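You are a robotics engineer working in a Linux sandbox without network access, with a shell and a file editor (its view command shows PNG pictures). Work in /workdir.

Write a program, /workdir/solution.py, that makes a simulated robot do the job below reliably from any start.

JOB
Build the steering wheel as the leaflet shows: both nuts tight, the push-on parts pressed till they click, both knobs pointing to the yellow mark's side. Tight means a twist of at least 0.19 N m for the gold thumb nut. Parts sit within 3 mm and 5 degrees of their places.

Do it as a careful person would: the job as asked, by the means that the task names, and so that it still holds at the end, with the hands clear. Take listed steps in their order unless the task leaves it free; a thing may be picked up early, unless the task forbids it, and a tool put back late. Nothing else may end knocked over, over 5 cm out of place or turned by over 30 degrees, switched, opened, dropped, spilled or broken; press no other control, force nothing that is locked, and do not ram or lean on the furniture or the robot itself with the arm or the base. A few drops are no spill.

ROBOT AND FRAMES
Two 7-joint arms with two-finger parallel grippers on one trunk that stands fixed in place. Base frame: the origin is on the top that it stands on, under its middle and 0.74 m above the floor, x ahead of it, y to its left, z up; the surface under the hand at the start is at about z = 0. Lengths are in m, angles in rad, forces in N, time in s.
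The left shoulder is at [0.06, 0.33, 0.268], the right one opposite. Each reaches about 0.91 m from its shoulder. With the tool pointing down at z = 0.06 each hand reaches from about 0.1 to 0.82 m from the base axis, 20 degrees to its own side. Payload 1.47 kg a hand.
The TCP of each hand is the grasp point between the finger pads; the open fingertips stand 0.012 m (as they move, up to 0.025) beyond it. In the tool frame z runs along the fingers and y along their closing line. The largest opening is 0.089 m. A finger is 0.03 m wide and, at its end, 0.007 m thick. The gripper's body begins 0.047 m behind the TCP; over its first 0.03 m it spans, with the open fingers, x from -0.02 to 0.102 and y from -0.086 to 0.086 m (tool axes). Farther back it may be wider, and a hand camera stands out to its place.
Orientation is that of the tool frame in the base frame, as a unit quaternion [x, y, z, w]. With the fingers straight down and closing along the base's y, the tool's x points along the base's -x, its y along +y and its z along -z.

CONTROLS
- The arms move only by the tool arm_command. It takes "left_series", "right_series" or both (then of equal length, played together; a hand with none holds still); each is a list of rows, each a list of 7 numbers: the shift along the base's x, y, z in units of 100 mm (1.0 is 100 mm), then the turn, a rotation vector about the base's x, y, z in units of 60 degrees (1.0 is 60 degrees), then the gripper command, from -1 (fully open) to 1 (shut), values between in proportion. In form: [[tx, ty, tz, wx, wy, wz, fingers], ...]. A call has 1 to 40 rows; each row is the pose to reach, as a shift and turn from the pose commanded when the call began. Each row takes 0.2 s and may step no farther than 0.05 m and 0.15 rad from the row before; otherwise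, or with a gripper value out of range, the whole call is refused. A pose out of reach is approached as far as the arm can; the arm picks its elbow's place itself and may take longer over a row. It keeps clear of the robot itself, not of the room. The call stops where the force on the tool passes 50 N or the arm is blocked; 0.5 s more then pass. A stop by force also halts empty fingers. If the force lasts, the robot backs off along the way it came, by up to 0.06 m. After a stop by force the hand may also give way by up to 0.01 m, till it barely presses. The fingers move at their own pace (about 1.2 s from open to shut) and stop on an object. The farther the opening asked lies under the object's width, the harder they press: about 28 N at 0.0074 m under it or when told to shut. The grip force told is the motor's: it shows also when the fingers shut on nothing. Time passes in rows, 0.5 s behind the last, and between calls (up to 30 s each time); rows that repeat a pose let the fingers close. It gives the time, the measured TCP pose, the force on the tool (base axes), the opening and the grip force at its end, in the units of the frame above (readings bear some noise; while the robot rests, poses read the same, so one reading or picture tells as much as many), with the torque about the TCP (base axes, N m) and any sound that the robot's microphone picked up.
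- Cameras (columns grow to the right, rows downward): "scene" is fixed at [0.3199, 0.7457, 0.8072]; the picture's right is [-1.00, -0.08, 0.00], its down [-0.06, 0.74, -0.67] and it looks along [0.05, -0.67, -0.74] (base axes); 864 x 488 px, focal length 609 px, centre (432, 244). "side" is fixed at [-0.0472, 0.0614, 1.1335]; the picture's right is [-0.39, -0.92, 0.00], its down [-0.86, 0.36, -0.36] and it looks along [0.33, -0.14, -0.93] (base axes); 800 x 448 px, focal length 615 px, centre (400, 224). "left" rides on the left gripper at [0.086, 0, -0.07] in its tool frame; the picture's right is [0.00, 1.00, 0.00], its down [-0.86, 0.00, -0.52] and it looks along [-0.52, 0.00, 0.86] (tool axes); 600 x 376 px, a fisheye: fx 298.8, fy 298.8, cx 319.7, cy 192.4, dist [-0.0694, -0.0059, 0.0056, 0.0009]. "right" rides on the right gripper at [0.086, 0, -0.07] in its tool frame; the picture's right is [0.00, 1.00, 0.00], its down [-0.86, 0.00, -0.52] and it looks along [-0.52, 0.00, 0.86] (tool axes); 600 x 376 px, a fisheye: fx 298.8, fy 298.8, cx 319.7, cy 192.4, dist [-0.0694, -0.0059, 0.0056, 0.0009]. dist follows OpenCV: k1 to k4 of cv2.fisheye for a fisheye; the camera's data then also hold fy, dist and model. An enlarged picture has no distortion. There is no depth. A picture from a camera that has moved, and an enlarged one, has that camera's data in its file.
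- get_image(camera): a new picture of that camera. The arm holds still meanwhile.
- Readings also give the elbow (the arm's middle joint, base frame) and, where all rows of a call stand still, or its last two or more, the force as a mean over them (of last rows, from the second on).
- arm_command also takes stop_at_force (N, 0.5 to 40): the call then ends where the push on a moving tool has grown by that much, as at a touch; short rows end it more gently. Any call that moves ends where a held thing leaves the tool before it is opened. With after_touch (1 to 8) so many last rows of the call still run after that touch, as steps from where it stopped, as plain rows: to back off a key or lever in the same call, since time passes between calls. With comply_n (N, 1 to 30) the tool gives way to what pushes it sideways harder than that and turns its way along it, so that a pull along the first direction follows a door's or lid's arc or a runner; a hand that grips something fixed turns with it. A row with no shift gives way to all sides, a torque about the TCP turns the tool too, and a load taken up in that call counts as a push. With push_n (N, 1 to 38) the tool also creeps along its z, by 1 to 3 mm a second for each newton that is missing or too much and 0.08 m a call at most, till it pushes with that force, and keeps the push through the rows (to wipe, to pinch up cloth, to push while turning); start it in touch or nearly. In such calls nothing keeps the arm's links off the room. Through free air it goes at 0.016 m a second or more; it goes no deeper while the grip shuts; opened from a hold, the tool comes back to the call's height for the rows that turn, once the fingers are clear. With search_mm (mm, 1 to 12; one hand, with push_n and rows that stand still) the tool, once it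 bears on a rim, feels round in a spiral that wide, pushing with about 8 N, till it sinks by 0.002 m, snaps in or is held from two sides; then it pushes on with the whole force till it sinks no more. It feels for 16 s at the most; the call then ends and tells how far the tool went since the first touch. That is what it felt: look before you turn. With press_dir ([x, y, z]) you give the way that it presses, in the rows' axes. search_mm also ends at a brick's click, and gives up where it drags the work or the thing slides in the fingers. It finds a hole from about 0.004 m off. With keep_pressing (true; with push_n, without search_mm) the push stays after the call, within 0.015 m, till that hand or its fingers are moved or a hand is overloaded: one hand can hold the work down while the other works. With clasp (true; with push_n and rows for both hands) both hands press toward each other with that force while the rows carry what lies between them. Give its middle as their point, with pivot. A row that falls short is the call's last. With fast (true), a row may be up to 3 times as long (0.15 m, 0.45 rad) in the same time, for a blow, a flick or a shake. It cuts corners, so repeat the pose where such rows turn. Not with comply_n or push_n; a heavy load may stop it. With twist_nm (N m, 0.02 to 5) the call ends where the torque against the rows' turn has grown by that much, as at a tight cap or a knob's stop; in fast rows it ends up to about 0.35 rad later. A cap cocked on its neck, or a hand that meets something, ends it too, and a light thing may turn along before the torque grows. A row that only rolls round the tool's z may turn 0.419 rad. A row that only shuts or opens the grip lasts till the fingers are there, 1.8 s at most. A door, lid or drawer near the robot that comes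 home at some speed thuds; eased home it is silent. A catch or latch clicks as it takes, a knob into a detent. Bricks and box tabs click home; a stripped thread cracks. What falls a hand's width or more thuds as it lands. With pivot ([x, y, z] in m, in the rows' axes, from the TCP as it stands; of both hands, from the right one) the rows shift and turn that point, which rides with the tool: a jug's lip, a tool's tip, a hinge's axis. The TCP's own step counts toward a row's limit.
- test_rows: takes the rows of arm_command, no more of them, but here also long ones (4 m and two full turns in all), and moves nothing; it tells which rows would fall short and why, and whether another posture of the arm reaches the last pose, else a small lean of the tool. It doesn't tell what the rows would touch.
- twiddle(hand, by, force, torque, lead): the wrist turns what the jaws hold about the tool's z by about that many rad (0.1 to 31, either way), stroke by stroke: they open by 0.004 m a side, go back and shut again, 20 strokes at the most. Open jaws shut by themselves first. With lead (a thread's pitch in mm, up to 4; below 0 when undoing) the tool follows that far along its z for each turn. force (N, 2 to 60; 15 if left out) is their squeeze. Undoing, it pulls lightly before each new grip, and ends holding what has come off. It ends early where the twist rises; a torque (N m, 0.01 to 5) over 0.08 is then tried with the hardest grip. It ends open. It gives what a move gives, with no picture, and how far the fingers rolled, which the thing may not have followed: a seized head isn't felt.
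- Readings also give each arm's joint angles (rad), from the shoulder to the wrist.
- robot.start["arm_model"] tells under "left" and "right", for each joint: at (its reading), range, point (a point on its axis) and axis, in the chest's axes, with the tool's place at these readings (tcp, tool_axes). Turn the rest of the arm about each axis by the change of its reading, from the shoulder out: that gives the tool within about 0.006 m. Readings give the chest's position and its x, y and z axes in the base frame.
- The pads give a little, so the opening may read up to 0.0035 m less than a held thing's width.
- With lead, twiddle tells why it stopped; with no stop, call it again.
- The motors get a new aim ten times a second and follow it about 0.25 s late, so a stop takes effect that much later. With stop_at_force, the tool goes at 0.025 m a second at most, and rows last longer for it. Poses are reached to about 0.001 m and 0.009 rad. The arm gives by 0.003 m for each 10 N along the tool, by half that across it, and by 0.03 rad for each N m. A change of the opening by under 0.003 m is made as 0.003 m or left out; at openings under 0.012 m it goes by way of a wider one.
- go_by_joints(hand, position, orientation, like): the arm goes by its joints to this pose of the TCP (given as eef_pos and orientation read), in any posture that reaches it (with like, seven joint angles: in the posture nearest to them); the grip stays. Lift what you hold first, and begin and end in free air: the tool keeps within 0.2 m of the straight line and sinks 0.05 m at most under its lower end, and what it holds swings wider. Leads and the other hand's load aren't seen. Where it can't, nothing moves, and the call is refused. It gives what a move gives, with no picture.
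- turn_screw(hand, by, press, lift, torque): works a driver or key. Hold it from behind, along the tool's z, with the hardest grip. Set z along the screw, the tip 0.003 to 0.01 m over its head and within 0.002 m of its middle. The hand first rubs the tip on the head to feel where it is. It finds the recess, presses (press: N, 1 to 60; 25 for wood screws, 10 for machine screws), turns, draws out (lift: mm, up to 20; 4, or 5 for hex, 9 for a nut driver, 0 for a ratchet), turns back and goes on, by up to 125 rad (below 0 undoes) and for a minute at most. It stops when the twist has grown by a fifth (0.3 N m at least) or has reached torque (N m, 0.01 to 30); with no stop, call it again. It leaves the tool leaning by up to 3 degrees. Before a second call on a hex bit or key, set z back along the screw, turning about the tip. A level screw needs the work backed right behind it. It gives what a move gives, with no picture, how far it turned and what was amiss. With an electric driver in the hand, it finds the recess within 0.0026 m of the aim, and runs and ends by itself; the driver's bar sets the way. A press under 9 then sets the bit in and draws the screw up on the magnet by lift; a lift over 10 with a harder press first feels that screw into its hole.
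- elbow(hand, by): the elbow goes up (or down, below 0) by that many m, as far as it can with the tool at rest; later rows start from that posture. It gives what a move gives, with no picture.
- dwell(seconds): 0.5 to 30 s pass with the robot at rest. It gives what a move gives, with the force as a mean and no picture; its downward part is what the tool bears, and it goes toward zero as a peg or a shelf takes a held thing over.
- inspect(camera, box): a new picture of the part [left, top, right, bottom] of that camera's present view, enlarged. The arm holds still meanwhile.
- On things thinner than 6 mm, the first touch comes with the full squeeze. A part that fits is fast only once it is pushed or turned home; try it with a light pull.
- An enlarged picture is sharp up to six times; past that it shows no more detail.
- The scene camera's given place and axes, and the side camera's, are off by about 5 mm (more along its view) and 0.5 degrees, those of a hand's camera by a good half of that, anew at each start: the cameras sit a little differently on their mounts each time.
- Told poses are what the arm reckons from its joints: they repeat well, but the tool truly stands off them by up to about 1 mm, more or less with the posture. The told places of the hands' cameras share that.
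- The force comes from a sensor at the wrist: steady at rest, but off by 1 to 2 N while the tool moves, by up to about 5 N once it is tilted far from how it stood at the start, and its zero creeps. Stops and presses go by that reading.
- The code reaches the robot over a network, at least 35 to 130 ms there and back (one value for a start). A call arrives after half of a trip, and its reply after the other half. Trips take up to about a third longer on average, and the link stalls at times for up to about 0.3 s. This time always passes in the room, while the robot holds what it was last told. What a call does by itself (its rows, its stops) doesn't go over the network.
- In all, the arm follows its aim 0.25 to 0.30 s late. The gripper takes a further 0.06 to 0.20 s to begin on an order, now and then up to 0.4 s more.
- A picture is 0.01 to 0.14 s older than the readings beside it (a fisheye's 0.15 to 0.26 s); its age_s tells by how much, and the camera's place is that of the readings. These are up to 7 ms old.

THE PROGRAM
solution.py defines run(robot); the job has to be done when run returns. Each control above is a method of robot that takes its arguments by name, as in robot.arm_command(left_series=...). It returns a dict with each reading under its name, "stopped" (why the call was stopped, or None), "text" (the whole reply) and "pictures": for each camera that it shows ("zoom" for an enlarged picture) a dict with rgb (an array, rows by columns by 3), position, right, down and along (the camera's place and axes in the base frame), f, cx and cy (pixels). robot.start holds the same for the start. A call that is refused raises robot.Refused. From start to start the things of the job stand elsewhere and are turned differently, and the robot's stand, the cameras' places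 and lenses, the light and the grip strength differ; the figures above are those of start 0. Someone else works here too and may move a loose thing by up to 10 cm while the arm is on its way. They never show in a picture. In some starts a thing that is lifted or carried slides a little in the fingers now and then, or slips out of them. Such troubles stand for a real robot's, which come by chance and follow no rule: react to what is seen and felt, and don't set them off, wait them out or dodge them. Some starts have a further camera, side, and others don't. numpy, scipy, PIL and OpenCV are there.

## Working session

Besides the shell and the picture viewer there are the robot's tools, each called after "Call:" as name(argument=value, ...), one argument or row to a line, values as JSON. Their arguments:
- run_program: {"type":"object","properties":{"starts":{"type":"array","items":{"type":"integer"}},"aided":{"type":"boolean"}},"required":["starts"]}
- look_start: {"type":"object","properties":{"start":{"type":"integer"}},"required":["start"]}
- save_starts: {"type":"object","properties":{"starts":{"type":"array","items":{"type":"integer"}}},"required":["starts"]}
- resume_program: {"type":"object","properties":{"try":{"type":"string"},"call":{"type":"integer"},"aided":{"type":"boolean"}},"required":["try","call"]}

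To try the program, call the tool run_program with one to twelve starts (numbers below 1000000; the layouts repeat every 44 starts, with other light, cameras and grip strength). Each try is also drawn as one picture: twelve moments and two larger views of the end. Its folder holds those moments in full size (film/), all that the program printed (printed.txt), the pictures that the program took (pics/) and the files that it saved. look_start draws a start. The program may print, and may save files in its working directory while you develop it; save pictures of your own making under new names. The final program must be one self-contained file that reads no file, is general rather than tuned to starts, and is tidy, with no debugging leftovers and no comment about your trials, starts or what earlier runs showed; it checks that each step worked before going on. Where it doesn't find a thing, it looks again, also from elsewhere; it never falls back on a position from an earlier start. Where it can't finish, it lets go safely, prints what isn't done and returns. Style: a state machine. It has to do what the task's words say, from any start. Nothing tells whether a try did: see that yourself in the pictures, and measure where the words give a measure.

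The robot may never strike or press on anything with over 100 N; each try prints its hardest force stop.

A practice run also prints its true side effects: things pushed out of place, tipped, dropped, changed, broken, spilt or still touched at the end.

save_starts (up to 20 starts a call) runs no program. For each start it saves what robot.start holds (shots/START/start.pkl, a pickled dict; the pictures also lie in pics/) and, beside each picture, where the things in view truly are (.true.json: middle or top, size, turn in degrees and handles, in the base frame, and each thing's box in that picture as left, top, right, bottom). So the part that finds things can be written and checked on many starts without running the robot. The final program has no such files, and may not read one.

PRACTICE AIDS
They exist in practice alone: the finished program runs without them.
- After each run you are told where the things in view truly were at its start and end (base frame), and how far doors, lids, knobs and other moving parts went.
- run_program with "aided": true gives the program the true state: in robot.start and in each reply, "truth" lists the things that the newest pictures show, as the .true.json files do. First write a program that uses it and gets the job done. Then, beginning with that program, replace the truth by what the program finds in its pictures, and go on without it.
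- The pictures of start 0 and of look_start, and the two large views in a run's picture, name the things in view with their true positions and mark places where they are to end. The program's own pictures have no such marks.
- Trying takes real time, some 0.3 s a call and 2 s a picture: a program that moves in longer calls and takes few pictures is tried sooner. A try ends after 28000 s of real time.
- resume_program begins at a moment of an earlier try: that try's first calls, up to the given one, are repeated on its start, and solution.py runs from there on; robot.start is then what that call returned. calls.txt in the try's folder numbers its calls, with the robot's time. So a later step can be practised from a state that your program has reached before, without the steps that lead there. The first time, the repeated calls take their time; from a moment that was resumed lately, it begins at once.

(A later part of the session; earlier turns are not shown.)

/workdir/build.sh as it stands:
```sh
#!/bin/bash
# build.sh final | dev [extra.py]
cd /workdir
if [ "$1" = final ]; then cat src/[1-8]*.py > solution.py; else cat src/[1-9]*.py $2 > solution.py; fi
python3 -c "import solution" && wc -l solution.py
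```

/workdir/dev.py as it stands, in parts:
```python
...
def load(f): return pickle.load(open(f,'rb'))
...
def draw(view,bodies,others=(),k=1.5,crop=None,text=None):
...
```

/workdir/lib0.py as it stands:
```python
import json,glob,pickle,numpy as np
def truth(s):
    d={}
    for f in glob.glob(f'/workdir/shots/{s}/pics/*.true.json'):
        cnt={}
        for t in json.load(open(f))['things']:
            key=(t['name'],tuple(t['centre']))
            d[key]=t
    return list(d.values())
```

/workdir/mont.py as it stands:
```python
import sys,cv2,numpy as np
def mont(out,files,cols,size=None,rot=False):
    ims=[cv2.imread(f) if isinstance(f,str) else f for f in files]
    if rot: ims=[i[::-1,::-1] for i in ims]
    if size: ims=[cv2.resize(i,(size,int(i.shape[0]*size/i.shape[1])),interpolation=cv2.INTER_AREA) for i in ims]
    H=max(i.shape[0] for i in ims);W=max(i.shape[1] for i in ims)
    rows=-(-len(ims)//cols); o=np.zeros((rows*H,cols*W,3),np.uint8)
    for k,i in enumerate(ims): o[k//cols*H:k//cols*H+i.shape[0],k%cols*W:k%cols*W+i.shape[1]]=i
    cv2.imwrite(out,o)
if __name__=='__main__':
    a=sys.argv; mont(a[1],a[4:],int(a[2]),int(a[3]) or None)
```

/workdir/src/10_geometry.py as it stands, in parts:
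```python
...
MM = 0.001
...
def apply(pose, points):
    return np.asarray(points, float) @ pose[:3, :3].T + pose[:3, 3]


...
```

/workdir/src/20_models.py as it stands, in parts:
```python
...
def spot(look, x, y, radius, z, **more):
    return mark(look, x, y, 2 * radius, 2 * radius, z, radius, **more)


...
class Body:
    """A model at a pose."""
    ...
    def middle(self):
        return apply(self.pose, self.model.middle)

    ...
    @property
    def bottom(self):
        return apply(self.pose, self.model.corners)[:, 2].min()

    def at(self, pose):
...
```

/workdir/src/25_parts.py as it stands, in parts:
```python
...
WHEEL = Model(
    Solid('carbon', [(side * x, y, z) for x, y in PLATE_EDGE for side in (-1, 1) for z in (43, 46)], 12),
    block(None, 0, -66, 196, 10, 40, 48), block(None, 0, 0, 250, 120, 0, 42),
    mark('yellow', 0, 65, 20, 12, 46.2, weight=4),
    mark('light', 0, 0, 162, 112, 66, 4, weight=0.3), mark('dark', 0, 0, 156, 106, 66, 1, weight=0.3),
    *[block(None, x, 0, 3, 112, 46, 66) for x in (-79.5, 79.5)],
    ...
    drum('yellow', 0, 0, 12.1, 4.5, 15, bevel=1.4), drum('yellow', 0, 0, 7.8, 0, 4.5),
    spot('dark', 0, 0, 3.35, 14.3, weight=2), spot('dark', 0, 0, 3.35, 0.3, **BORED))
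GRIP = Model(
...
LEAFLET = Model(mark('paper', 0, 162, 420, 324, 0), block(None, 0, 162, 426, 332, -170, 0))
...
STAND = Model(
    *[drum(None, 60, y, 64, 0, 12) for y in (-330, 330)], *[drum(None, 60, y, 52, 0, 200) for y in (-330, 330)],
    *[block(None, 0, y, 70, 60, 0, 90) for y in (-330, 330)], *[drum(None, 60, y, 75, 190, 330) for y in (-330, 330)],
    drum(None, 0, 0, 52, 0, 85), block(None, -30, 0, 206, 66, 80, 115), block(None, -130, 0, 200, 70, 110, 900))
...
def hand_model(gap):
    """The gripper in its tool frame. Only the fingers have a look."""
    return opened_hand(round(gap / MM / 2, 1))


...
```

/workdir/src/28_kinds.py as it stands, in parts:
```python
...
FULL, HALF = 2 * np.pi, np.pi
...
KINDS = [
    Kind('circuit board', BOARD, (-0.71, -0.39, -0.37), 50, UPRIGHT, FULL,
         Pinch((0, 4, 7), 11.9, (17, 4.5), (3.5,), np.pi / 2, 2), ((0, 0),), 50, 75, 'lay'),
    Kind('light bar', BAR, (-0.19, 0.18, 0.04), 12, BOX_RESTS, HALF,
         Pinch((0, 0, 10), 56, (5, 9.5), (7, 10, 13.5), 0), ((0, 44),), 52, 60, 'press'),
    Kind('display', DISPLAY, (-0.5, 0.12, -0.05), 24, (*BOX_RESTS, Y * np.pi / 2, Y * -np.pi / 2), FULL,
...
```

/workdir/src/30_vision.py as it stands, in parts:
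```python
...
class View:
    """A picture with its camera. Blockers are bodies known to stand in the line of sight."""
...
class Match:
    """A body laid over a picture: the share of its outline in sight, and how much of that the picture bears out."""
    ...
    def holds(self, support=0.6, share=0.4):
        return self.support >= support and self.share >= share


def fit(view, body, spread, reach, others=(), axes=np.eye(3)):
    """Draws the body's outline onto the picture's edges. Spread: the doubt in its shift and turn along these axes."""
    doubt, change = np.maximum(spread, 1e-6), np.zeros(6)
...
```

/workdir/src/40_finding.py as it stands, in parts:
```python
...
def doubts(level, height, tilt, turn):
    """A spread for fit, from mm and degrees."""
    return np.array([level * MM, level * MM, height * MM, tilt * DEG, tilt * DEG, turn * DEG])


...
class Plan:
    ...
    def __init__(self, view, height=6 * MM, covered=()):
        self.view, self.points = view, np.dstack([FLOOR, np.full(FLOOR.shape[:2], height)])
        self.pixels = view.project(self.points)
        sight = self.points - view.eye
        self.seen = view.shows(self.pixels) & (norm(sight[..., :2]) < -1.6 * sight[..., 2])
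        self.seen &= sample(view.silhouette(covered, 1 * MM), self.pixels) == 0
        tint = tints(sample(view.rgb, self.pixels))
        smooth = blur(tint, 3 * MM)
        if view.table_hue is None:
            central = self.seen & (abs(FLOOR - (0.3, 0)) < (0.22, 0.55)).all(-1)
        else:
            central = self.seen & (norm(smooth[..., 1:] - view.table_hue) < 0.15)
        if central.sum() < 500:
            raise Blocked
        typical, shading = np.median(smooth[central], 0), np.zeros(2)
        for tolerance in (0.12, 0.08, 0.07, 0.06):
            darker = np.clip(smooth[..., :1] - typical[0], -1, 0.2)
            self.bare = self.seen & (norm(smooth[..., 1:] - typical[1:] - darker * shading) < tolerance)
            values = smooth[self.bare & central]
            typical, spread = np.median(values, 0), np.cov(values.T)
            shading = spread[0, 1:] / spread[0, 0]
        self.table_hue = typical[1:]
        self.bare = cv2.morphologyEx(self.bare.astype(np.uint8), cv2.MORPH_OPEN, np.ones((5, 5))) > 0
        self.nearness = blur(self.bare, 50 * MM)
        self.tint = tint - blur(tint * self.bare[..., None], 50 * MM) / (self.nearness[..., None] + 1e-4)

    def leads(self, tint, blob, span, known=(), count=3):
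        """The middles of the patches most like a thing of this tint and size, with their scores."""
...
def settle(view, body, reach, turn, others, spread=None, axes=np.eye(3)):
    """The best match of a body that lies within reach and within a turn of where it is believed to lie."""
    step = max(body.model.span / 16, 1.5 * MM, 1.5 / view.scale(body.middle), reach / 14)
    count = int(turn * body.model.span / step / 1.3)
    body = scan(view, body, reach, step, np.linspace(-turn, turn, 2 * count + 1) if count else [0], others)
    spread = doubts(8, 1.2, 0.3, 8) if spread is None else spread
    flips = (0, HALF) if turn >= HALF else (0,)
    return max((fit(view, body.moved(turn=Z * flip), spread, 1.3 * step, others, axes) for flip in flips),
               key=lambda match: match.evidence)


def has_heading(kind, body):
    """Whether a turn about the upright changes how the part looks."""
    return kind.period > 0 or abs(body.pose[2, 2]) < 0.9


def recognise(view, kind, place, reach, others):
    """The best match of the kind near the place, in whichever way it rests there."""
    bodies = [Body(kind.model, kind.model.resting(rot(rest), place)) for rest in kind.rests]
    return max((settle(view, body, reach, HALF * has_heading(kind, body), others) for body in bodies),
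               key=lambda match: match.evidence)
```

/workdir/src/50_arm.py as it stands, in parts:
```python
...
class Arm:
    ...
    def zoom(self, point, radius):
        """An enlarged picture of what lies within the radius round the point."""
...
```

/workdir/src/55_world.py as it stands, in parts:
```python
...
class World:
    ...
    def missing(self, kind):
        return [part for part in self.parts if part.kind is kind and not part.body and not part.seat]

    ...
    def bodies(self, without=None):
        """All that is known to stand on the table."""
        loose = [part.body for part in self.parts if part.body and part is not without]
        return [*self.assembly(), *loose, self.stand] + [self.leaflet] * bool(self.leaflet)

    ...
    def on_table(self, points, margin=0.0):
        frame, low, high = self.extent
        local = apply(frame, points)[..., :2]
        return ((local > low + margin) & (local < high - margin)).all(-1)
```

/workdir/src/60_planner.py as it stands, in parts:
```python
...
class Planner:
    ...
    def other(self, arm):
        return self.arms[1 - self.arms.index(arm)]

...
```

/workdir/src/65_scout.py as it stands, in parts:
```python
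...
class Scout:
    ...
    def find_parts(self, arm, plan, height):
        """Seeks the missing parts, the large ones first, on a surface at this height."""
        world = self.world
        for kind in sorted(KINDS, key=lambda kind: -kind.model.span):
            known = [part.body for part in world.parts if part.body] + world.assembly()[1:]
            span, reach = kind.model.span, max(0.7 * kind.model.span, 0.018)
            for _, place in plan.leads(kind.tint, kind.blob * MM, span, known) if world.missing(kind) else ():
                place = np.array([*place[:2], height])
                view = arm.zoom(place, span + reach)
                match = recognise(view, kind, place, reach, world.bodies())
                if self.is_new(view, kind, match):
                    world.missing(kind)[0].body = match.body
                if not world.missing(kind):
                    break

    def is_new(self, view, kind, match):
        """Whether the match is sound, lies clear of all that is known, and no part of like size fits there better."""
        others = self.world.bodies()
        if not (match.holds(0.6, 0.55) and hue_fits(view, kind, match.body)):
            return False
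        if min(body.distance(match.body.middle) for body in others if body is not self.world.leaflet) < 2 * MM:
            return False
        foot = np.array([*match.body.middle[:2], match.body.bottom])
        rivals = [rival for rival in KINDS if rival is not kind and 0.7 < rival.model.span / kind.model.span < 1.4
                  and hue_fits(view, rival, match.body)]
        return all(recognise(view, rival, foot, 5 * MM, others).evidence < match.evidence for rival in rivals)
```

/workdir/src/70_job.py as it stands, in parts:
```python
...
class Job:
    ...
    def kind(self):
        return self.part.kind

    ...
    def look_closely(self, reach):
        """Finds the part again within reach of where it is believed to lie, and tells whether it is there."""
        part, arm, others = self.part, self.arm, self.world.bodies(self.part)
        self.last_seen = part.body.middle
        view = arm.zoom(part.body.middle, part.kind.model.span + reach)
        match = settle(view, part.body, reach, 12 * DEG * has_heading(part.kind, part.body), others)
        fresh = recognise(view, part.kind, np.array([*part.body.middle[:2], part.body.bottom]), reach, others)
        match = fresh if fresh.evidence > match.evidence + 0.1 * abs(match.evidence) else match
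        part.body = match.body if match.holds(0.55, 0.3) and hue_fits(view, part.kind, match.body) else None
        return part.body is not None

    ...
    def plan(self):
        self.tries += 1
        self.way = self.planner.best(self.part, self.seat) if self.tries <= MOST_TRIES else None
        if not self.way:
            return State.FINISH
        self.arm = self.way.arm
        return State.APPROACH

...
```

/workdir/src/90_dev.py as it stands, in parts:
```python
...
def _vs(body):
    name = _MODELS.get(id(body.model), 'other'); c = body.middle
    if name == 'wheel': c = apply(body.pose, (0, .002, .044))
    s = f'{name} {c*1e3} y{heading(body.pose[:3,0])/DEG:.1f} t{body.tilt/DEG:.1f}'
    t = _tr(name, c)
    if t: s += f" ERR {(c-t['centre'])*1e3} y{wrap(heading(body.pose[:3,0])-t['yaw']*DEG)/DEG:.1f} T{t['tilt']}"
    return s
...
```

Call:
run_program(
  starts=[0,7,11,25],
  aided=true,
)

```text
start 0: the program ran to its end; ended at 78 s after 60 calls; force stops 0; side effects: none; picture: runs/022_start0/film.png
truly, at the start (base frame, m): green circuit board middle [0.413, 0.314, 0.006], turned 72.0 degrees; aluminium face plate middle [0.402, -0.335, 0.008], turned -35.0 degrees; dash display middle [0.185, 0.231, 0.01], turned 9.0 degrees; shift light bar middle [0.482, -0.043, 0.006], turned 89.0 degrees; gold thumb nut middle [0.298, 0.093, 0.008], turned 76.0 degrees; gold thumb nut middle [0.24, -0.334, 0.008], turned 11.0 degrees; orange knob middle [0.209, -0.484, 0.009], turned -69.0 degrees; purple knob middle [0.215, 0.16, 0.009], turned -30.0 degrees; red button cap middle [0.164, -0.377, 0.007], turned 44.0 degrees; yellow button cap middle [0.375, -0.485, 0.007], turned 113.0 degrees; green button cap middle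 [0.271, -0.13, 0.007], turned 101.0 degrees; blue button cap middle [0.232, -0.116, 0.007], turned -101.0 degrees; red hand grip middle [0.57, 0.22, 0.01], turned 123.0 degrees; red hand grip middle [0.593, -0.371, 0.01], turned 0.0 degrees; carbon wheel plate middle [0.381, -0.07, 0.044], turned -90.0 degrees; leaflet middle [0.652, -0.074, 0.133], turned -89.0 degrees
truly, at the end (base frame, m): green circuit board middle [0.413, 0.314, 0.006], turned 72.0 degrees; aluminium face plate middle [0.402, -0.335, 0.008], turned -35.0 degrees; dash display middle [0.185, 0.231, 0.01], turned 9.0 degrees; shift light bar middle [0.482, -0.043, 0.006], turned 89.0 degrees; gold thumb nut middle [0.298, 0.093, 0.008], turned 76.0 degrees; gold thumb nut middle [0.24, -0.334, 0.008], turned 11.0 degrees; orange knob middle [0.209, -0.484, 0.009], turned -69.0 degrees; purple knob middle [0.215, 0.16, 0.009], turned -30.0 degrees; red button cap middle [0.164, -0.377, 0.007], turned 44.0 degrees; yellow button cap middle [0.375, -0.485, 0.007], turned 113.0 degrees; green button cap middle [0.271, -0.13, 0.007], turned 101.0 degrees; blue button cap middle [0.232, -0.116, 0.007], turned -101.0 degrees; red hand grip middle [0.57, 0.22, 0.01], turned 123.0 degrees; red hand grip middle [0.593, -0.371, 0.01], turned 0.0 degrees; carbon wheel plate middle [0.381, -0.07, 0.044], turned -90.0 degrees

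start 7: the program ran to its end; ended at 32 s after 40 calls; force stops 0; side effects: none; picture: runs/022_start7/film.png
truly, at the start (base frame, m): green circuit board middle [0.257, 0.126, 0.006], turned 136.0 degrees; aluminium face plate middle [0.618, -0.272, 0.008], turned -110.0 degrees; dash display middle [0.448, -0.003, 0.01], turned -114.0 degrees; shift light bar middle [0.321, 0.239, 0.006], turned -145.0 degrees; gold thumb nut middle [0.243, 0.019, 0.008], turned -86.0 degrees; gold thumb nut middle [0.265, -0.213, 0.008], turned 76.0 degrees; orange knob middle [0.837, -0.191, 0.009], turned 142.0 degrees; purple knob middle [0.123, -0.048, 0.009], turned -114.0 degrees; red button cap middle [0.487, -0.564, 0.007], turned -135.0 degrees; yellow button cap middle [0.209, -0.122, 0.007], turned 2.0 degrees; green button cap middle [0.384, -0.325, 0.007], turned -51.0 degrees; blue button cap middle [0.346, -0.417, 0.007], turned -176.0 degrees; red hand grip middle [0.073, 0.184, 0.01], turned 100.0 degrees; red hand grip middle [0.755, -0.455, 0.01], turned 49.0 degrees; carbon wheel plate middle [0.39, -0.133, 0.044], turned -45.0 degrees; leaflet middle [0.575, 0.108, 0.133], turned -46.0 degrees
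truly, at the end (base frame, m): green circuit board middle [0.257, 0.126, 0.006], turned 136.0 degrees; aluminium face plate middle [0.618, -0.272, 0.008], turned -110.0 degrees; dash display middle [0.448, -0.003, 0.01], turned -114.0 degrees; shift light bar middle [0.321, 0.239, 0.006], turned -145.0 degrees; gold thumb nut middle [0.243, 0.019, 0.008], turned -86.0 degrees; gold thumb nut middle [0.265, -0.213, 0.008], turned 76.0 degrees; orange knob middle [0.837, -0.191, 0.009], turned 142.0 degrees; purple knob middle [0.123, -0.048, 0.009], turned -114.0 degrees; red button cap middle [0.487, -0.564, 0.007], turned -135.0 degrees; yellow button cap middle [0.209, -0.122, 0.007], turned 2.0 degrees; green button cap middle [0.384, -0.325, 0.007], turned -51.0 degrees; blue button cap middle [0.346, -0.417, 0.007], turned -176.0 degrees; red hand grip middle [0.073, 0.184, 0.01], turned 100.0 degrees; red hand grip middle [0.755, -0.455, 0.01], turned 49.0 degrees; leaflet middle [0.575, 0.108, 0.133], turned -46.0 degrees; carbon wheel plate middle [0.39, -0.133, 0.044], turned -45.0 degrees

start 11: the program ran to its end; ended at 41 s after 46 calls; force stops 0; side effects: none; picture: runs/022_start11/film.png
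truly, at the start (base frame, m): green circuit board middle [0.325, 0.532, 0.006], turned 147.0 degrees; aluminium face plate middle [0.617, -0.289, 0.008], turned 179.0 degrees; dash display middle [0.38, 0.304, 0.01], turned 11.0 degrees; shift light bar middle [0.685, 0.424, 0.006], turned -62.0 degrees; gold thumb nut middle [0.219, 0.239, 0.008], turned 46.0 degrees; gold thumb nut middle [0.301, -0.108, 0.008], turned -103.0 degrees; orange knob middle [0.442, -0.297, 0.009], turned 118.0 degrees; purple knob middle [0.516, 0.295, 0.009], turned 149.0 degrees; red button cap middle [0.376, -0.23, 0.007], turned -26.0 degrees; yellow button cap middle [0.121, -0.088, 0.007], turned -4.0 degrees; green button cap middle [0.276, -0.004, 0.007], turned -6.0 degrees; blue button cap middle [0.558, -0.157, 0.007], turned 114.0 degrees; red hand grip middle [0.5, 0.415, 0.01], turned -106.0 degrees; red hand grip middle [0.498, 0.094, 0.01], turned -162.0 degrees; carbon wheel plate middle [0.381, 0.13, 0.044], turned -90.0 degrees; leaflet middle [0.677, 0.125, 0.133], turned -89.0 degrees
truly, at the end (base frame, m): green circuit board middle [0.325, 0.532, 0.006], turned 147.0 degrees; aluminium face plate middle [0.617, -0.289, 0.008], turned 179.0 degrees; dash display middle [0.38, 0.304, 0.01], turned 11.0 degrees; shift light bar middle [0.685, 0.424, 0.006], turned -62.0 degrees; gold thumb nut middle [0.219, 0.239, 0.008], turned 46.0 degrees; gold thumb nut middle [0.301, -0.108, 0.008], turned -103.0 degrees; orange knob middle [0.442, -0.297, 0.009], turned 118.0 degrees; purple knob middle [0.516, 0.295, 0.009], turned 149.0 degrees; red button cap middle [0.376, -0.23, 0.007], turned -26.0 degrees; yellow button cap middle [0.121, -0.088, 0.007],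 turned -4.0 degrees; green button cap middle [0.276, -0.004, 0.007], turned -6.0 degrees; blue button cap middle [0.558, -0.157, 0.007], turned 114.0 degrees; red hand grip middle [0.5, 0.415, 0.01], turned -106.0 degrees; red hand grip middle [0.498, 0.094, 0.01], turned -162.0 degrees

start 25: the program ran to its end; ended at 43 s after 49 calls; force stops 0; side effects: none; picture: runs/022_start25/film.png
truly, at the start (base frame, m): green circuit board middle [0.384, 0.459, 0.006], turned -157.0 degrees; aluminium face plate middle [0.414, -0.289, 0.008], turned 26.0 degrees; dash display middle [0.169, 0.294, 0.01], turned 132.0 degrees; shift light bar middle [0.313, 0.328, 0.006], turned -90.0 degrees; gold thumb nut middle [0.385, 0.225, 0.008], turned -111.0 degrees; gold thumb nut middle [0.277, 0.024, 0.008], turned 75.0 degrees; orange knob middle [0.212, -0.227, 0.009], turned -123.0 degrees; purple knob middle [0.503, 0.211, 0.009], turned 79.0 degrees; red button cap middle [0.259, -0.048, 0.007], turned 155.0 degrees; yellow button cap middle [0.508, 0.034, 0.007], turned 19.0 degrees; green button cap middle [0.424, -0.405, 0.007], turned 161.0 degrees; blue button cap middle [0.187, -0.021, 0.007], turned -114.0 degrees; red hand grip middle [0.657, 0.431, 0.01], turned 90.0 degrees; red hand grip middle [0.623, -0.306, 0.01], turned -165.0 degrees; carbon wheel plate middle [0.381, 0.03, 0.044], turned -90.0 degrees; leaflet middle [0.659, 0.147, 0.133], turned -88.0 degrees
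truly, at the end (base frame, m): green circuit board middle [0.384, 0.459, 0.006], turned -157.0 degrees; aluminium face plate middle [0.414, -0.289, 0.008], turned 26.0 degrees; dash display middle [0.169, 0.294, 0.01], turned 132.0 degrees; shift light bar middle [0.313, 0.328, 0.006], turned -90.0 degrees; gold thumb nut middle [0.385, 0.225, 0.008], turned -111.0 degrees; gold thumb nut middle [0.277, 0.024, 0.008], turned 75.0 degrees; orange knob middle [0.212, -0.227, 0.009], turned -123.0 degrees; purple knob middle [0.503, 0.211, 0.009], turned 79.0 degrees; red button cap middle [0.259, -0.048, 0.007], turned 155.0 degrees; yellow button cap middle [0.508, 0.034, 0.007], turned 19.0 degrees; green button cap middle [0.424, -0.405, 0.007], turned 161.0 degrees; blue button cap middle [0.187, -0.021, 0.007], turned -114.0 degrees; red hand grip middle [0.657, 0.431, 0.01], turned 90.0 degrees; red hand grip middle [0.623, -0.306, 0.01], turned -165.0 degrees
```

```bash
cd /workdir; for s in 0 7 11 25; do echo "## $s"; grep -v "recognise" runs/022_start$s/log.txt | cut -c1-170 | grep -v "^    [0-9]* t" | tail -12; done; grep "recognise\|hue\|go_b" runs/022_start0/log.txt | cut -c1-150
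```

```text
## 0
      fit #6 sh1.00 su0.82 ev30 other [ 368.9 -241.8  381.5] y179.9 t179.7
      settle #7 sh1.00 su0.88 ev1037 wheel [381.2 -69.4  44. ] y-89.9 t0.1 ERR [ 0.2  0.6 -0. ] y0.1 T0
      fit #8 sh1.00 su0.84 ev1031 wheel [381.4 -69.   43.9] y-90.0 t0.2 ERR [ 0.4  1.  -0.1] y0.0 T0
      settle #7 sh0.66 su0.75 ev500 leaflet [722.3 -71.5  83.9] y-89.3 t55.0 ERR [ 70.3   2.5 -49.1] y-0.3 T0
      settle #25 sh0.66 su0.75 ev501 leaflet [722.3 -71.5  83.9] y-89.3 t55.0 ERR [ 70.3   2.5 -49.1] y-0.3 T0
      settle #28 sh0.58 su0.70 ev357 leaflet [722.7 -73.7  84. ] y-89.2 t55.0 ERR [ 70.7   0.3 -49. ] y-0.2 T0
      settle #37 sh0.00 su0.00 ev0 leaflet [721.9 -68.8  83.9] y-90.0 t55.0 ERR [ 69.9   5.2 -49.1] y-1.0 T0
      settle #45 sh0.29 su0.92 ev333 leaflet [707.3 -85.   83.9] y-93.4 t55.0
      settle #52 sh0.00 su0.00 ev0 leaflet [721.9 -68.8  83.9] y-90.0 t55.0
      settle #58 sh0.22 su1.00 ev341 leaflet [721.  -70.4  83.9] y-89.2 t55.0
   eye [array([-0.3,  1.7,  0.3]), array([ 1.7, -2.6,  0.4])] missing [] (array([-0.6, -0.4]), array([0.6, 0.4]))
== CHOOSE None None t74 real 267
## 7
== SURVEY None None t0 real 0
      fit #3 sh1.00 su0.81 ev30 other [396.6 197.9 371.1] y180.0 t180.0
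      fit #6 sh1.00 su0.83 ev30 other [ 392.6 -200.1  365.9] y180.0 t180.0
      settle #8 sh0.91 su0.82 ev799 wheel [ 387.8 -137.    43.9] y-45.2 t0.1 ERR [-2.2 -4.  -0.1] y-0.2 T0
      fit #9 sh0.98 su0.58 ev257 wheel [ 388.8 -137.5   43.9] y-45.3 t0.1 ERR [-1.2 -4.5 -0.1] y-0.3 T0
      settle #8 sh0.32 su0.79 ev284 leaflet [586.9 189.5  83.9] y-46.1 t55.0 ERR [ 11.9  81.5 -49.1] y-0.1 T0
      settle #26 sh0.63 su0.64 ev244 leaflet [622.9 152.5  84. ] y-46.2 t55.0 ERR [ 47.9  44.5 -49. ] y-0.2 T0
      settle #27 sh0.33 su0.79 ev285 leaflet [587.1 189.3  83.9] y-46.1 t55.0 ERR [ 12.1  81.3 -49.1] y-0.1 T0
      settle #30 sh0.13 su1.00 ev204 leaflet [627.7 157.3  83.9] y-47.0 t55.0 ERR [ 52.7  49.3 -49.1] y-1.0 T0
      settle #38 sh0.72 su0.44 ev-116 leaflet [618.8 154.   83.9] y-46.0 t55.0 ERR [ 43.8  46.  -49.1] y-0.0 T0
   eye [array([ 3.5, -1.1,  1. ]), array([-0.3,  2.5, -0.9])] missing [] (array([-0.6, -0.4]), array([0.6, 0.4]))
== CHOOSE None None t31 real 129
## 11
      fit #3 sh1.00 su0.84 ev31 other [344.4 374.  421.8] y-179.9 t180.0
      fit #6 sh1.00 su0.84 ev33 other [435.4 -26.3 466.2] y179.8 t179.9
      settle #7 sh1.00 su0.78 ev693 wheel [379.  129.4  44. ] y-89.9 t0.0 ERR [-2.  -0.6 -0. ] y0.1 T0
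      fit #8 sh1.00 su0.82 ev960 wheel [379.5 129.3  44. ] y-89.9 t0.1 ERR [-1.5 -0.7  0. ] y0.1 T0
      settle #7 sh0.61 su0.79 ev517 leaflet [744.  124.7  83.9] y-88.6 t55.0 ERR [ 67.   -0.3 -49.1] y0.4 T0
      settle #26 sh0.61 su0.79 ev514 leaflet [744.1 124.7  83.9] y-88.6 t55.0 ERR [ 67.1  -0.3 -49.1] y0.4 T0
      settle #30 sh0.83 su0.52 ev42 leaflet [744.5 121.2  83.9] y-89.1 t55.0 ERR [ 67.5  -3.8 -49.1] y-0.1 T0
      settle #38 sh0.22 su1.00 ev329 leaflet [743.7 125.9  83.9] y-89.1 t55.0
      settle #42 sh0.24 su0.77 ev171 leaflet [741.3 122.3  83.9] y-88.6 t55.0
      settle #45 sh0.00 su0.00 ev0 leaflet [720.  129.9  83.9] y-89.9 t55.0
   eye [array([-0. ,  3.5,  1.3]), array([-1.4, -1.2,  2.6])] missing [] (array([-0.6, -0.4]), array([0.6, 0.4]))
== CHOOSE None None t41 real 151
## 25
== SURVEY None None t0 real 0
      fit #3 sh1.00 su0.82 ev30 other [295.4 400.4 461.2] y-180.0 t180.0
      fit #6 sh1.00 su0.83 ev32 other [437.3 -19.2 423.9] y179.9 t179.9
      settle #7 sh1.00 su0.67 ev399 wheel [379.3  29.1  44. ] y-90.0 t0.0 ERR [-1.7 -0.9  0. ] y-0.0 T0
      fit #8 sh1.00 su0.84 ev977 wheel [379.6  28.1  44. ] y-90.1 t0.3 ERR [-1.4 -1.9  0. ] y-0.1 T0
      settle #7 sh0.63 su0.77 ev511 leaflet [727.8 146.4  83.9] y-88.1 t55.0 ERR [ 68.8  -0.6 -49.1] y-0.1 T0
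      settle #29 sh0.63 su0.77 ev512 leaflet [727.8 146.4  83.9] y-88.1 t55.0 ERR [ 68.8  -0.6 -49.1] y-0.1 T0
      settle #40 sh0.68 su0.62 ev244 leaflet [727.2 147.7  84. ] y-88.0 t55.0 ERR [ 68.2   0.7 -49. ] y0.0 T0
      settle #48 sh0.39 su0.13 ev-431 leaflet [ 744.7 -126.6   83.9] y-81.1 t55.0
   eye [array([-0.9, -2.9,  1.9]), array([ 0.9, -3.5,  2. ])] missing [] (array([-0.6, -0.4]), array([0.6, 0.4]))
== CHOOSE None None t42 real 171
      recognise #9 sh1.00 su0.76 ev721 face plate [ 404.9 -336.7    4.3] y-35.4 t0.3 ERR [ 2.9 -1.7 -3.7] y-0.4 T0
      recognise #10 sh1.00 su1.00 ev1167 circuit board [414.3 314.2   4.3] y71.8 t0.1 ERR [ 1.3  0.2 -1.7] y-0.2 T0
      recognise #11 sh1.00 su0.92 ev245 hand grip [ 594.4 -370.8    7.9] y-179.9 t0.2 ERR [ 1.4  0.2 -2.1] y-179.9 T0
      recognise #12 sh1.00 su0.93 ev213 hand grip [570.2 220.7  10.3] y122.8 t0.1 ERR [0.2 0.7 0.3] y-0.2 T0
      recognise #13 sh1.00 su0.34 ev-60 display [483.5 -43.6  21. ] y89.0 t90.0 ERR [ 298.5 -274.6   11. ] y80.0 T0
      recognise #14 sh1.00 su0.24 ev-111 display [538.1 606.7  21.1] y62.8 t90.0 ERR [353.1 375.7  11.1] y53.8 T0
      recognise #15 sh1.00 su0.71 ev85 light bar [483.7 -42.5   5. ] y-91.1 t90.0 ERR [ 1.7  0.5 -1. ] y179.9 T90
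      recognise #15 sh1.00 su0.36 ev-54 display [483.6 -43.7  20.5] y-91.0 t90.0 ERR [ 298.6 -274.7   10.5] y-100.0 T0
      recognise #16 sh1.00 su0.31 ev-31 orange knob [298.6  92.5  10.5] y-70.8 t90.0 ERR [ 89.6 576.5   1.5] y-1.8 T0
      recognise #17 sh1.00 su0.57 ev25 orange knob [ 242.4 -328.9    9. ] y-120.8 t180.0 ERR [ 33.4 155.1   0. ] y-51.8 T0
      recognise #18 sh1.00 su0.34 ev-54 orange knob [ 377.5 -479.2   10.2] y-154.7 t90.0 ERR [168.5   4.8   1.2] y-85.7 T0
      recognise #19 sh1.00 su0.78 ev47 thumb nut [300.   93.    6.7] y0.2 t0.1 ERR [ 2.  -0.  -1.3] y-75.8 T0
      recognise #19 sh1.00 su0.30 ev-26 yellow cap [297.9  91.3   5.7] y1.2 t0.0 ERR [-77.1 576.3  -1.3] y-111.8 T0
      recognise #20 sh1.00 su0.90 ev101 thumb nut [ 242.5 -330.3   11.7] y178.9 t90.0 ERR [2.5 3.7 3.7] y167.9 T0
      recognise #20 sh1.00 su0.47 ev-6 yellow cap [ 239.8 -334.6    6.1] y-0.1 t0.0 ERR [-135.2  150.4   -0.9] y-113.1 T0
      recognise #21 sh1.00 su0.15 ev-71 red cap [222.9 582.    9.5] y0.0 t90.0 ERR [ 58.9 959.    2.5] y-44.0 T0
      recognise #22 sh1.00 su1.00 ev95 yellow cap [ 376.8 -482.8    6.2] y1.8 t0.0 ERR [ 1.8  2.2 -0.8] y-111.2 T0
      recognise #22 sh1.00 su0.52 ev5 thumb nut [ 379.1 -478.6    7.1] y-2.3 t0.0 ERR [ 139.1 -144.6   -0.9] y-13.3 T0
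      recognise #23 sh1.00 su0.86 ev57 green cap [ 272.8 -128.1    6.2] y4.5 t0.0 ERR [ 1.8  1.9 -0.8] y-96.5 T0
      recognise #24 sh1.00 su0.95 ev73 blue cap [ 234.3 -114.5    6.1] y-0.4 t0.0 ERR [ 2.3  1.5 -0.9] y100.6 T0
      recognise #26 sh1.00 su0.21 ev-132 display [528.8 612.7  10.1] y63.1 t180.0 ERR [343.8 381.7   0.1] y54.1 T0
      recognise #27 sh1.00 su0.15 ev-72 red cap [217.3 586.5   6.5] y-0.1 t0.0 ERR [ 53.3 963.5  -0.5] y-44.1 T0
      recognise #29 sh1.00 su0.32 ev-107 display [ 308.9 -701.4   10.3] y179.8 t180.0 ERR [ 123.9 -932.4    0.3] y170.8 T0
      recognise #30 sh1.00 su0.26 ev-111 display [ 599.6 -703.1   10.1] y-0.1 t180.0 ERR [ 414.6 -934.1    0.1] y-9.1 T0
      recognise #31 sh1.00 su0.30 ev-98 display [ 542.  -702.7   10.2] y-0.3 t180.0 ERR [ 357.  -933.7    0.2] y-9.3 T0
      recognise #32 sh1.00 su0.23 ev-81 orange knob [ 600.9 -722.9    9. ] y-147.4 t180.0 ERR [ 391.9 -238.9    0. ] y-78.4 T0
      recognise #33 sh1.00 su0.27 ev-76 orange knob [ 402.2 -729.6    8.8] y-71.3 t0.0 ERR [ 193.2 -245.6   -0.2] y-2.3 T0
      recognise #34 sh1.00 su0.25 ev-89 orange knob [ 332.1 -721.5    9.1] y-57.4 t180.0 ERR [ 123.1 -237.5    0.1] y11.6 T0
    35 t37 go_b0 r [ 406.1 -530.5  359.8] y-120.0 l20.0 g54.8 F[ 0.2 -0.1 -0.2] q[-0.7 -0.2 -0.   1.9  0.3  1.5 -1.8] 
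      recognise #38 sh0.68 su0.29 ev-68 display [ -68.4 -377.1   10. ] y-89.8 t180.0 ERR [-253.4 -608.1    0. ] y-98.8 T0
      recognise #39 sh1.00 su0.25 ev-117 display [ -68.1 -492.7   10. ] y-89.8 t180.0 ERR [-253.1 -723.7    0. ] y-98.8 T0
      recognise #40 sh0.56 su0.28 ev-77 display [-47.4 -48.6  28.9] y-131.2 t90.0 ERR [-232.4 -279.6   18.9] y-140.2 T0
      recognise #41 sh1.00 su0.97 ev113 orange knob [ 211.6 -484.3    8.2] y-69.2 t0.1 ERR [ 2.6 -0.3 -0.8] y-0.2 T0
      recognise #42 sh1.00 su0.94 ev65 red cap [ 166.1 -378.     5.8] y-0.5 t0.0 ERR [ 2.1 -1.  -1.2] y-44.5 T0
    43 t49 go_b0 l [459.7 329.9 359.9] y90.0 l20.2 g54.8 F[ 0.  -0.4  0.4] q[-0.2 -0.2 -0.   1.9  0.3  1.5 -1.8] 
      recognise #46 sh1.00 su0.25 ev-132 display [-67.6  94.3  10. ] y-89.7 t180.0 ERR [-252.6 -136.7    0. ] y-98.7 T0
      recognise #47 sh0.84 su0.54 ev16 display [-57.6 256.   21.2] y90.3 t90.0 ERR [-242.6   25.    11.2] y81.3 T0
      recognise #48 sh1.00 su0.25 ev-129 display [-68.1 189.   10.1] y90.6 t180.0 ERR [-253.1  -42.     0.1] y81.6 T0
      recognise #49 sh1.00 su0.99 ev130 purple knob [215.7 160.5   8.6] y-30.8 t0.1 ERR [ 0.7  0.5 -0.4] y-0.8 T0
    50 t61 go_b0 r [ 276.  -455.   359.8] y-119.9 l20.0 g54.8 F[ 0.   0.1 -0.2] q[-0.9 -0.7 -0.   2.3  0.3  1.7 -1.9] 
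      recognise #53 sh1.00 su0.26 ev-104 display [ -58.8 -446.9   21. ] y-89.8 t90.0 ERR [-243.8 -677.9   11. ] y-98.8 T0
      recognise #54 sh1.00 su0.26 ev-106 display [ -58.9 -456.4   21. ] y90.2 t90.0 ERR [-243.9 -687.4   11. ] y81.2 T0
      recognise #55 sh1.00 su0.37 ev-68 display [ 724.3 -726.7   20.9] y-179.5 t89.9 ERR [ 539.3 -957.7   10.9] y171.5 T0
    56 t73 go_b0 l [185.  113.2 360.1] y120.0 l20.0 g54.8 F[ 0.   0.3 -0.3] q[ 1.  -1.1  0.   2.5  0.   1.3 -0. ] 
      recognise #59 sh1.00 su0.27 ev-108 display [ -59.8 -139.8   21. ] y90.1 t90.0 ERR [-244.8 -370.8   11. ] y81.1 T0
      recognise #60 sh1.00 su0.99 ev544 display [185.5 231.6   7.4] y8.8 t0.2 ERR [ 0.5  0.6 -2.6] y-0.2 T0
      recognise #60 sh1.00 su0.22 ev-114 light bar [184.2 228.7   2.8] y-171.3 t90.0 ERR [-297.8  271.7   -3.2] y99.7 T90
```

```bash
cd /workdir; cat > rp.py <<'E'
from dev import *
import time
MOD={k.name:k.model for k in KINDS}; MOD.update(wheel=WHEEL,leaflet=LEAFLET,stand=STAND); KN={k.name:k for k in KINDS}
def recs(run):
    out=[]; f=open(f'runs/{run}/fits/all.pkl','rb')
    while True:
        try: r=pickle.load(f); r['run']=run; out.append(r)
        except EOFError: return out
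def un(x):
    if isinstance(x,tuple): return Body(MOD[x[0]],x[1]) if x[0] else None
    if isinstance(x,list): return [y for y in map(un,x) if y is not None]
    return KN[x] if isinstance(x,str) else x
def rview(r):
    p=dict(r['cam'],rgb=cv2.imread(f"runs/{r['run']}/fits/{r['call']:04d}.png")[...,::-1])
    return View(p,r['eye']-np.array(p['position']),[Body(hand_model(r['gap']),r['tool'])],r['hue'])
def redo(r): return getattr(S,r['fn'])(rview(r),*un(r['args']))
def others(r):
    a=un(r['args']); return next((x for x in a if isinstance(x,list)),[])
if __name__=='__main__':
    out=[]
    for a in sys.argv[1:]:
        run,calls=a.split(':'); R=recs(run)
        for c in map(int,calls.split(',')):
            rs=[r for r in R if r['call']==c and r['result'][0]]
            if not rs: out.append(cv2.resize(cv2.imread(glob.glob(f'runs/{run}/pics/{c:03d}_*.png')[0]),(600,600))); continue
            v=rview(rs[0]); out.append(cv2.resize(draw(v,[un(r['result']) for r in rs],others(rs[-1]),1,text=f"{run} {c} {rs[0]['state']}"),(600,600)))
    mont('v/a.png',out,min(3,len(out)))
E
ls runs/022_start0 runs/022_start0/pics | head -30 | tr '\n' ' '; python3 rp.py 022_start0:20,19,15
```

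```text
runs/022_start0: calls.txt film film.png fits log.txt pics printed.txt solution.py  runs/022_start0/pics: 000_left.json 000_left.png 000_right.json 000_right.png 000_scene.json 000_scene.png 000_side.json 000_side.png 003_zoom.json 003_zoom.png 006_zoom.json 006_zoom.png 007_left.json 007_left.png 009_zoom.json 009_zoom.png 010_zoom.json 010_zoom.png 011_zoom.json 
```

View /workdir/v/a.png

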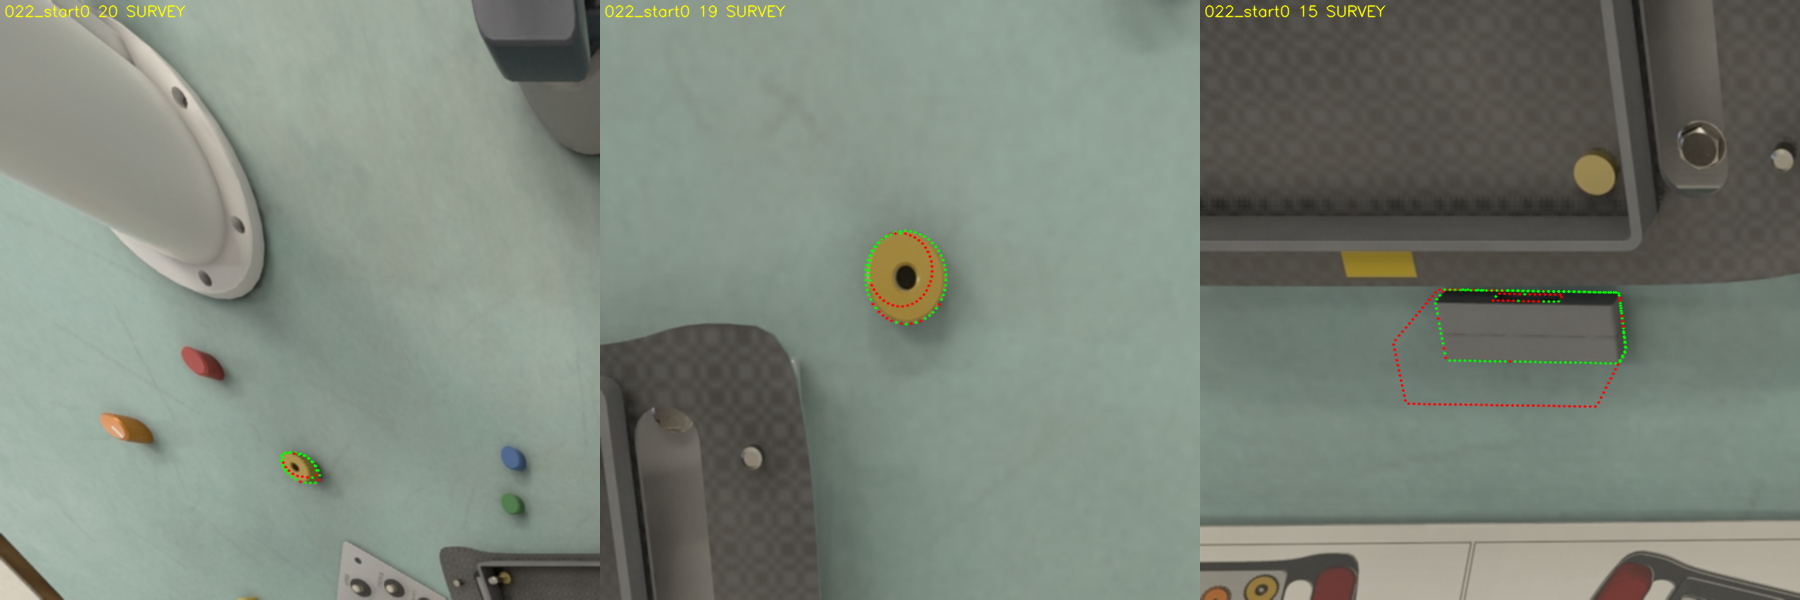

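```bash
cd /workdir; cat > ed.py <<'E'
def sub(p,a,b,n=1):
    import glob
    p=glob.glob(f'/workdir/src/{p}*')[0]
    s=open(p).read(); assert a in s,(p,a); assert n!=1 or s.count(a)==1,(p,a,s.count(a)); open(p,'w').write(s.replace(a,b))
def cut(p,a,b,new):
    import glob
    p=glob.glob(f'/workdir/src/{p}*')[0]
    s=open(p).read(); i=s.index(a); j=s.index(b,i) if b else len(s); open(p,'w').write(s[:i]+new+s[j:])
E
python3 - <<'E'
from ed import *
sub('25',"spot('dark', 0, 0, 3.35, 14.3, weight=2)","spot('dark', 0, 0, 3.4, 14.7, weight=2)")
sub('40',"< -1.6 * sight[..., 2])","< -1.3 * sight[..., 2])")
sub('40',"spread = doubts(8, 1.2, 0.3, 8) if spread is None else spread","spread = doubts(8, 0.2, 0.1, 8) if spread is None else spread")
sub('40','''    return max((settle(view, body, reach, HALF * has_heading(kind, body), others) for body in bodies),
               key=lambda match: match.evidence)
''','''    return functools.reduce(Match.unless_outdone, [settle(view, body, reach, HALF * has_heading(kind, body), others)
                                                   for body in bodies])
''')
sub('30','''        return self.support >= support and self.share >= share
''','''        return self.support >= support and self.share >= share

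    def unless_outdone(self, other):
        return other if other.evidence > self.evidence + 0.1 * abs(self.evidence) else self
''')
sub('70','''        fresh = recognise(view, part.kind, np.array([*part.body.middle[:2], part.body.bottom]), reach, others)
        match = fresh if fresh.evidence > match.evidence + 0.1 * abs(match.evidence) else match
''','''        match = match.unless_outdone(recognise(view, part.kind, part.body.footing, reach, others))
''')
sub('20','''    def bottom(self):
        return apply(self.pose, self.model.corners)[:, 2].min()
''','''    def footing(self):
        """The point under its middle, level with its lowest corner."""
        return np.array([*self.middle[:2], apply(self.pose, self.model.corners)[:, 2].min()])
''')
sub('65','''        foot = np.array([*match.body.middle[:2], match.body.bottom])
''','')
sub('65','recognise(view, rival, foot, 5 * MM','recognise(view, rival, match.body.footing, 5 * MM')
sub('65','''            for _, place in plan.leads(kind.tint, kind.blob * MM, span, known) if world.missing(kind) else ():
                place = np.array([*place[:2], height])
                view = arm.zoom(place, span + reach)
                match = recognise(view, kind, place, reach, world.bodies())
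                if self.is_new(view, kind, match):
                    world.missing(kind)[0].body = match.body
                if not world.missing(kind):
                    break
''','''            for _, place in plan.leads(kind.tint, kind.blob * MM, span, known) if world.missing(kind) else ():
                if world.missing(kind) and world.on_table(place, 0.01):
                    view = arm.zoom(place, span + reach)
                    match = recognise(view, kind, np.array([*place[:2], height]), reach, world.bodies())
                    if self.is_new(view, kind, match):
                        world.missing(kind)[0].body = match.body
''')
sub('90',"if name == 'wheel': c = apply(body.pose, (0, .002, .044))","if name == 'wheel': c = apply(body.pose, (0, .002, .044))\n    if name == 'leaflet': c = apply(body.pose, (0, .162, 0))")
E
./build.sh dev
```

```text
1851 solution.py
```

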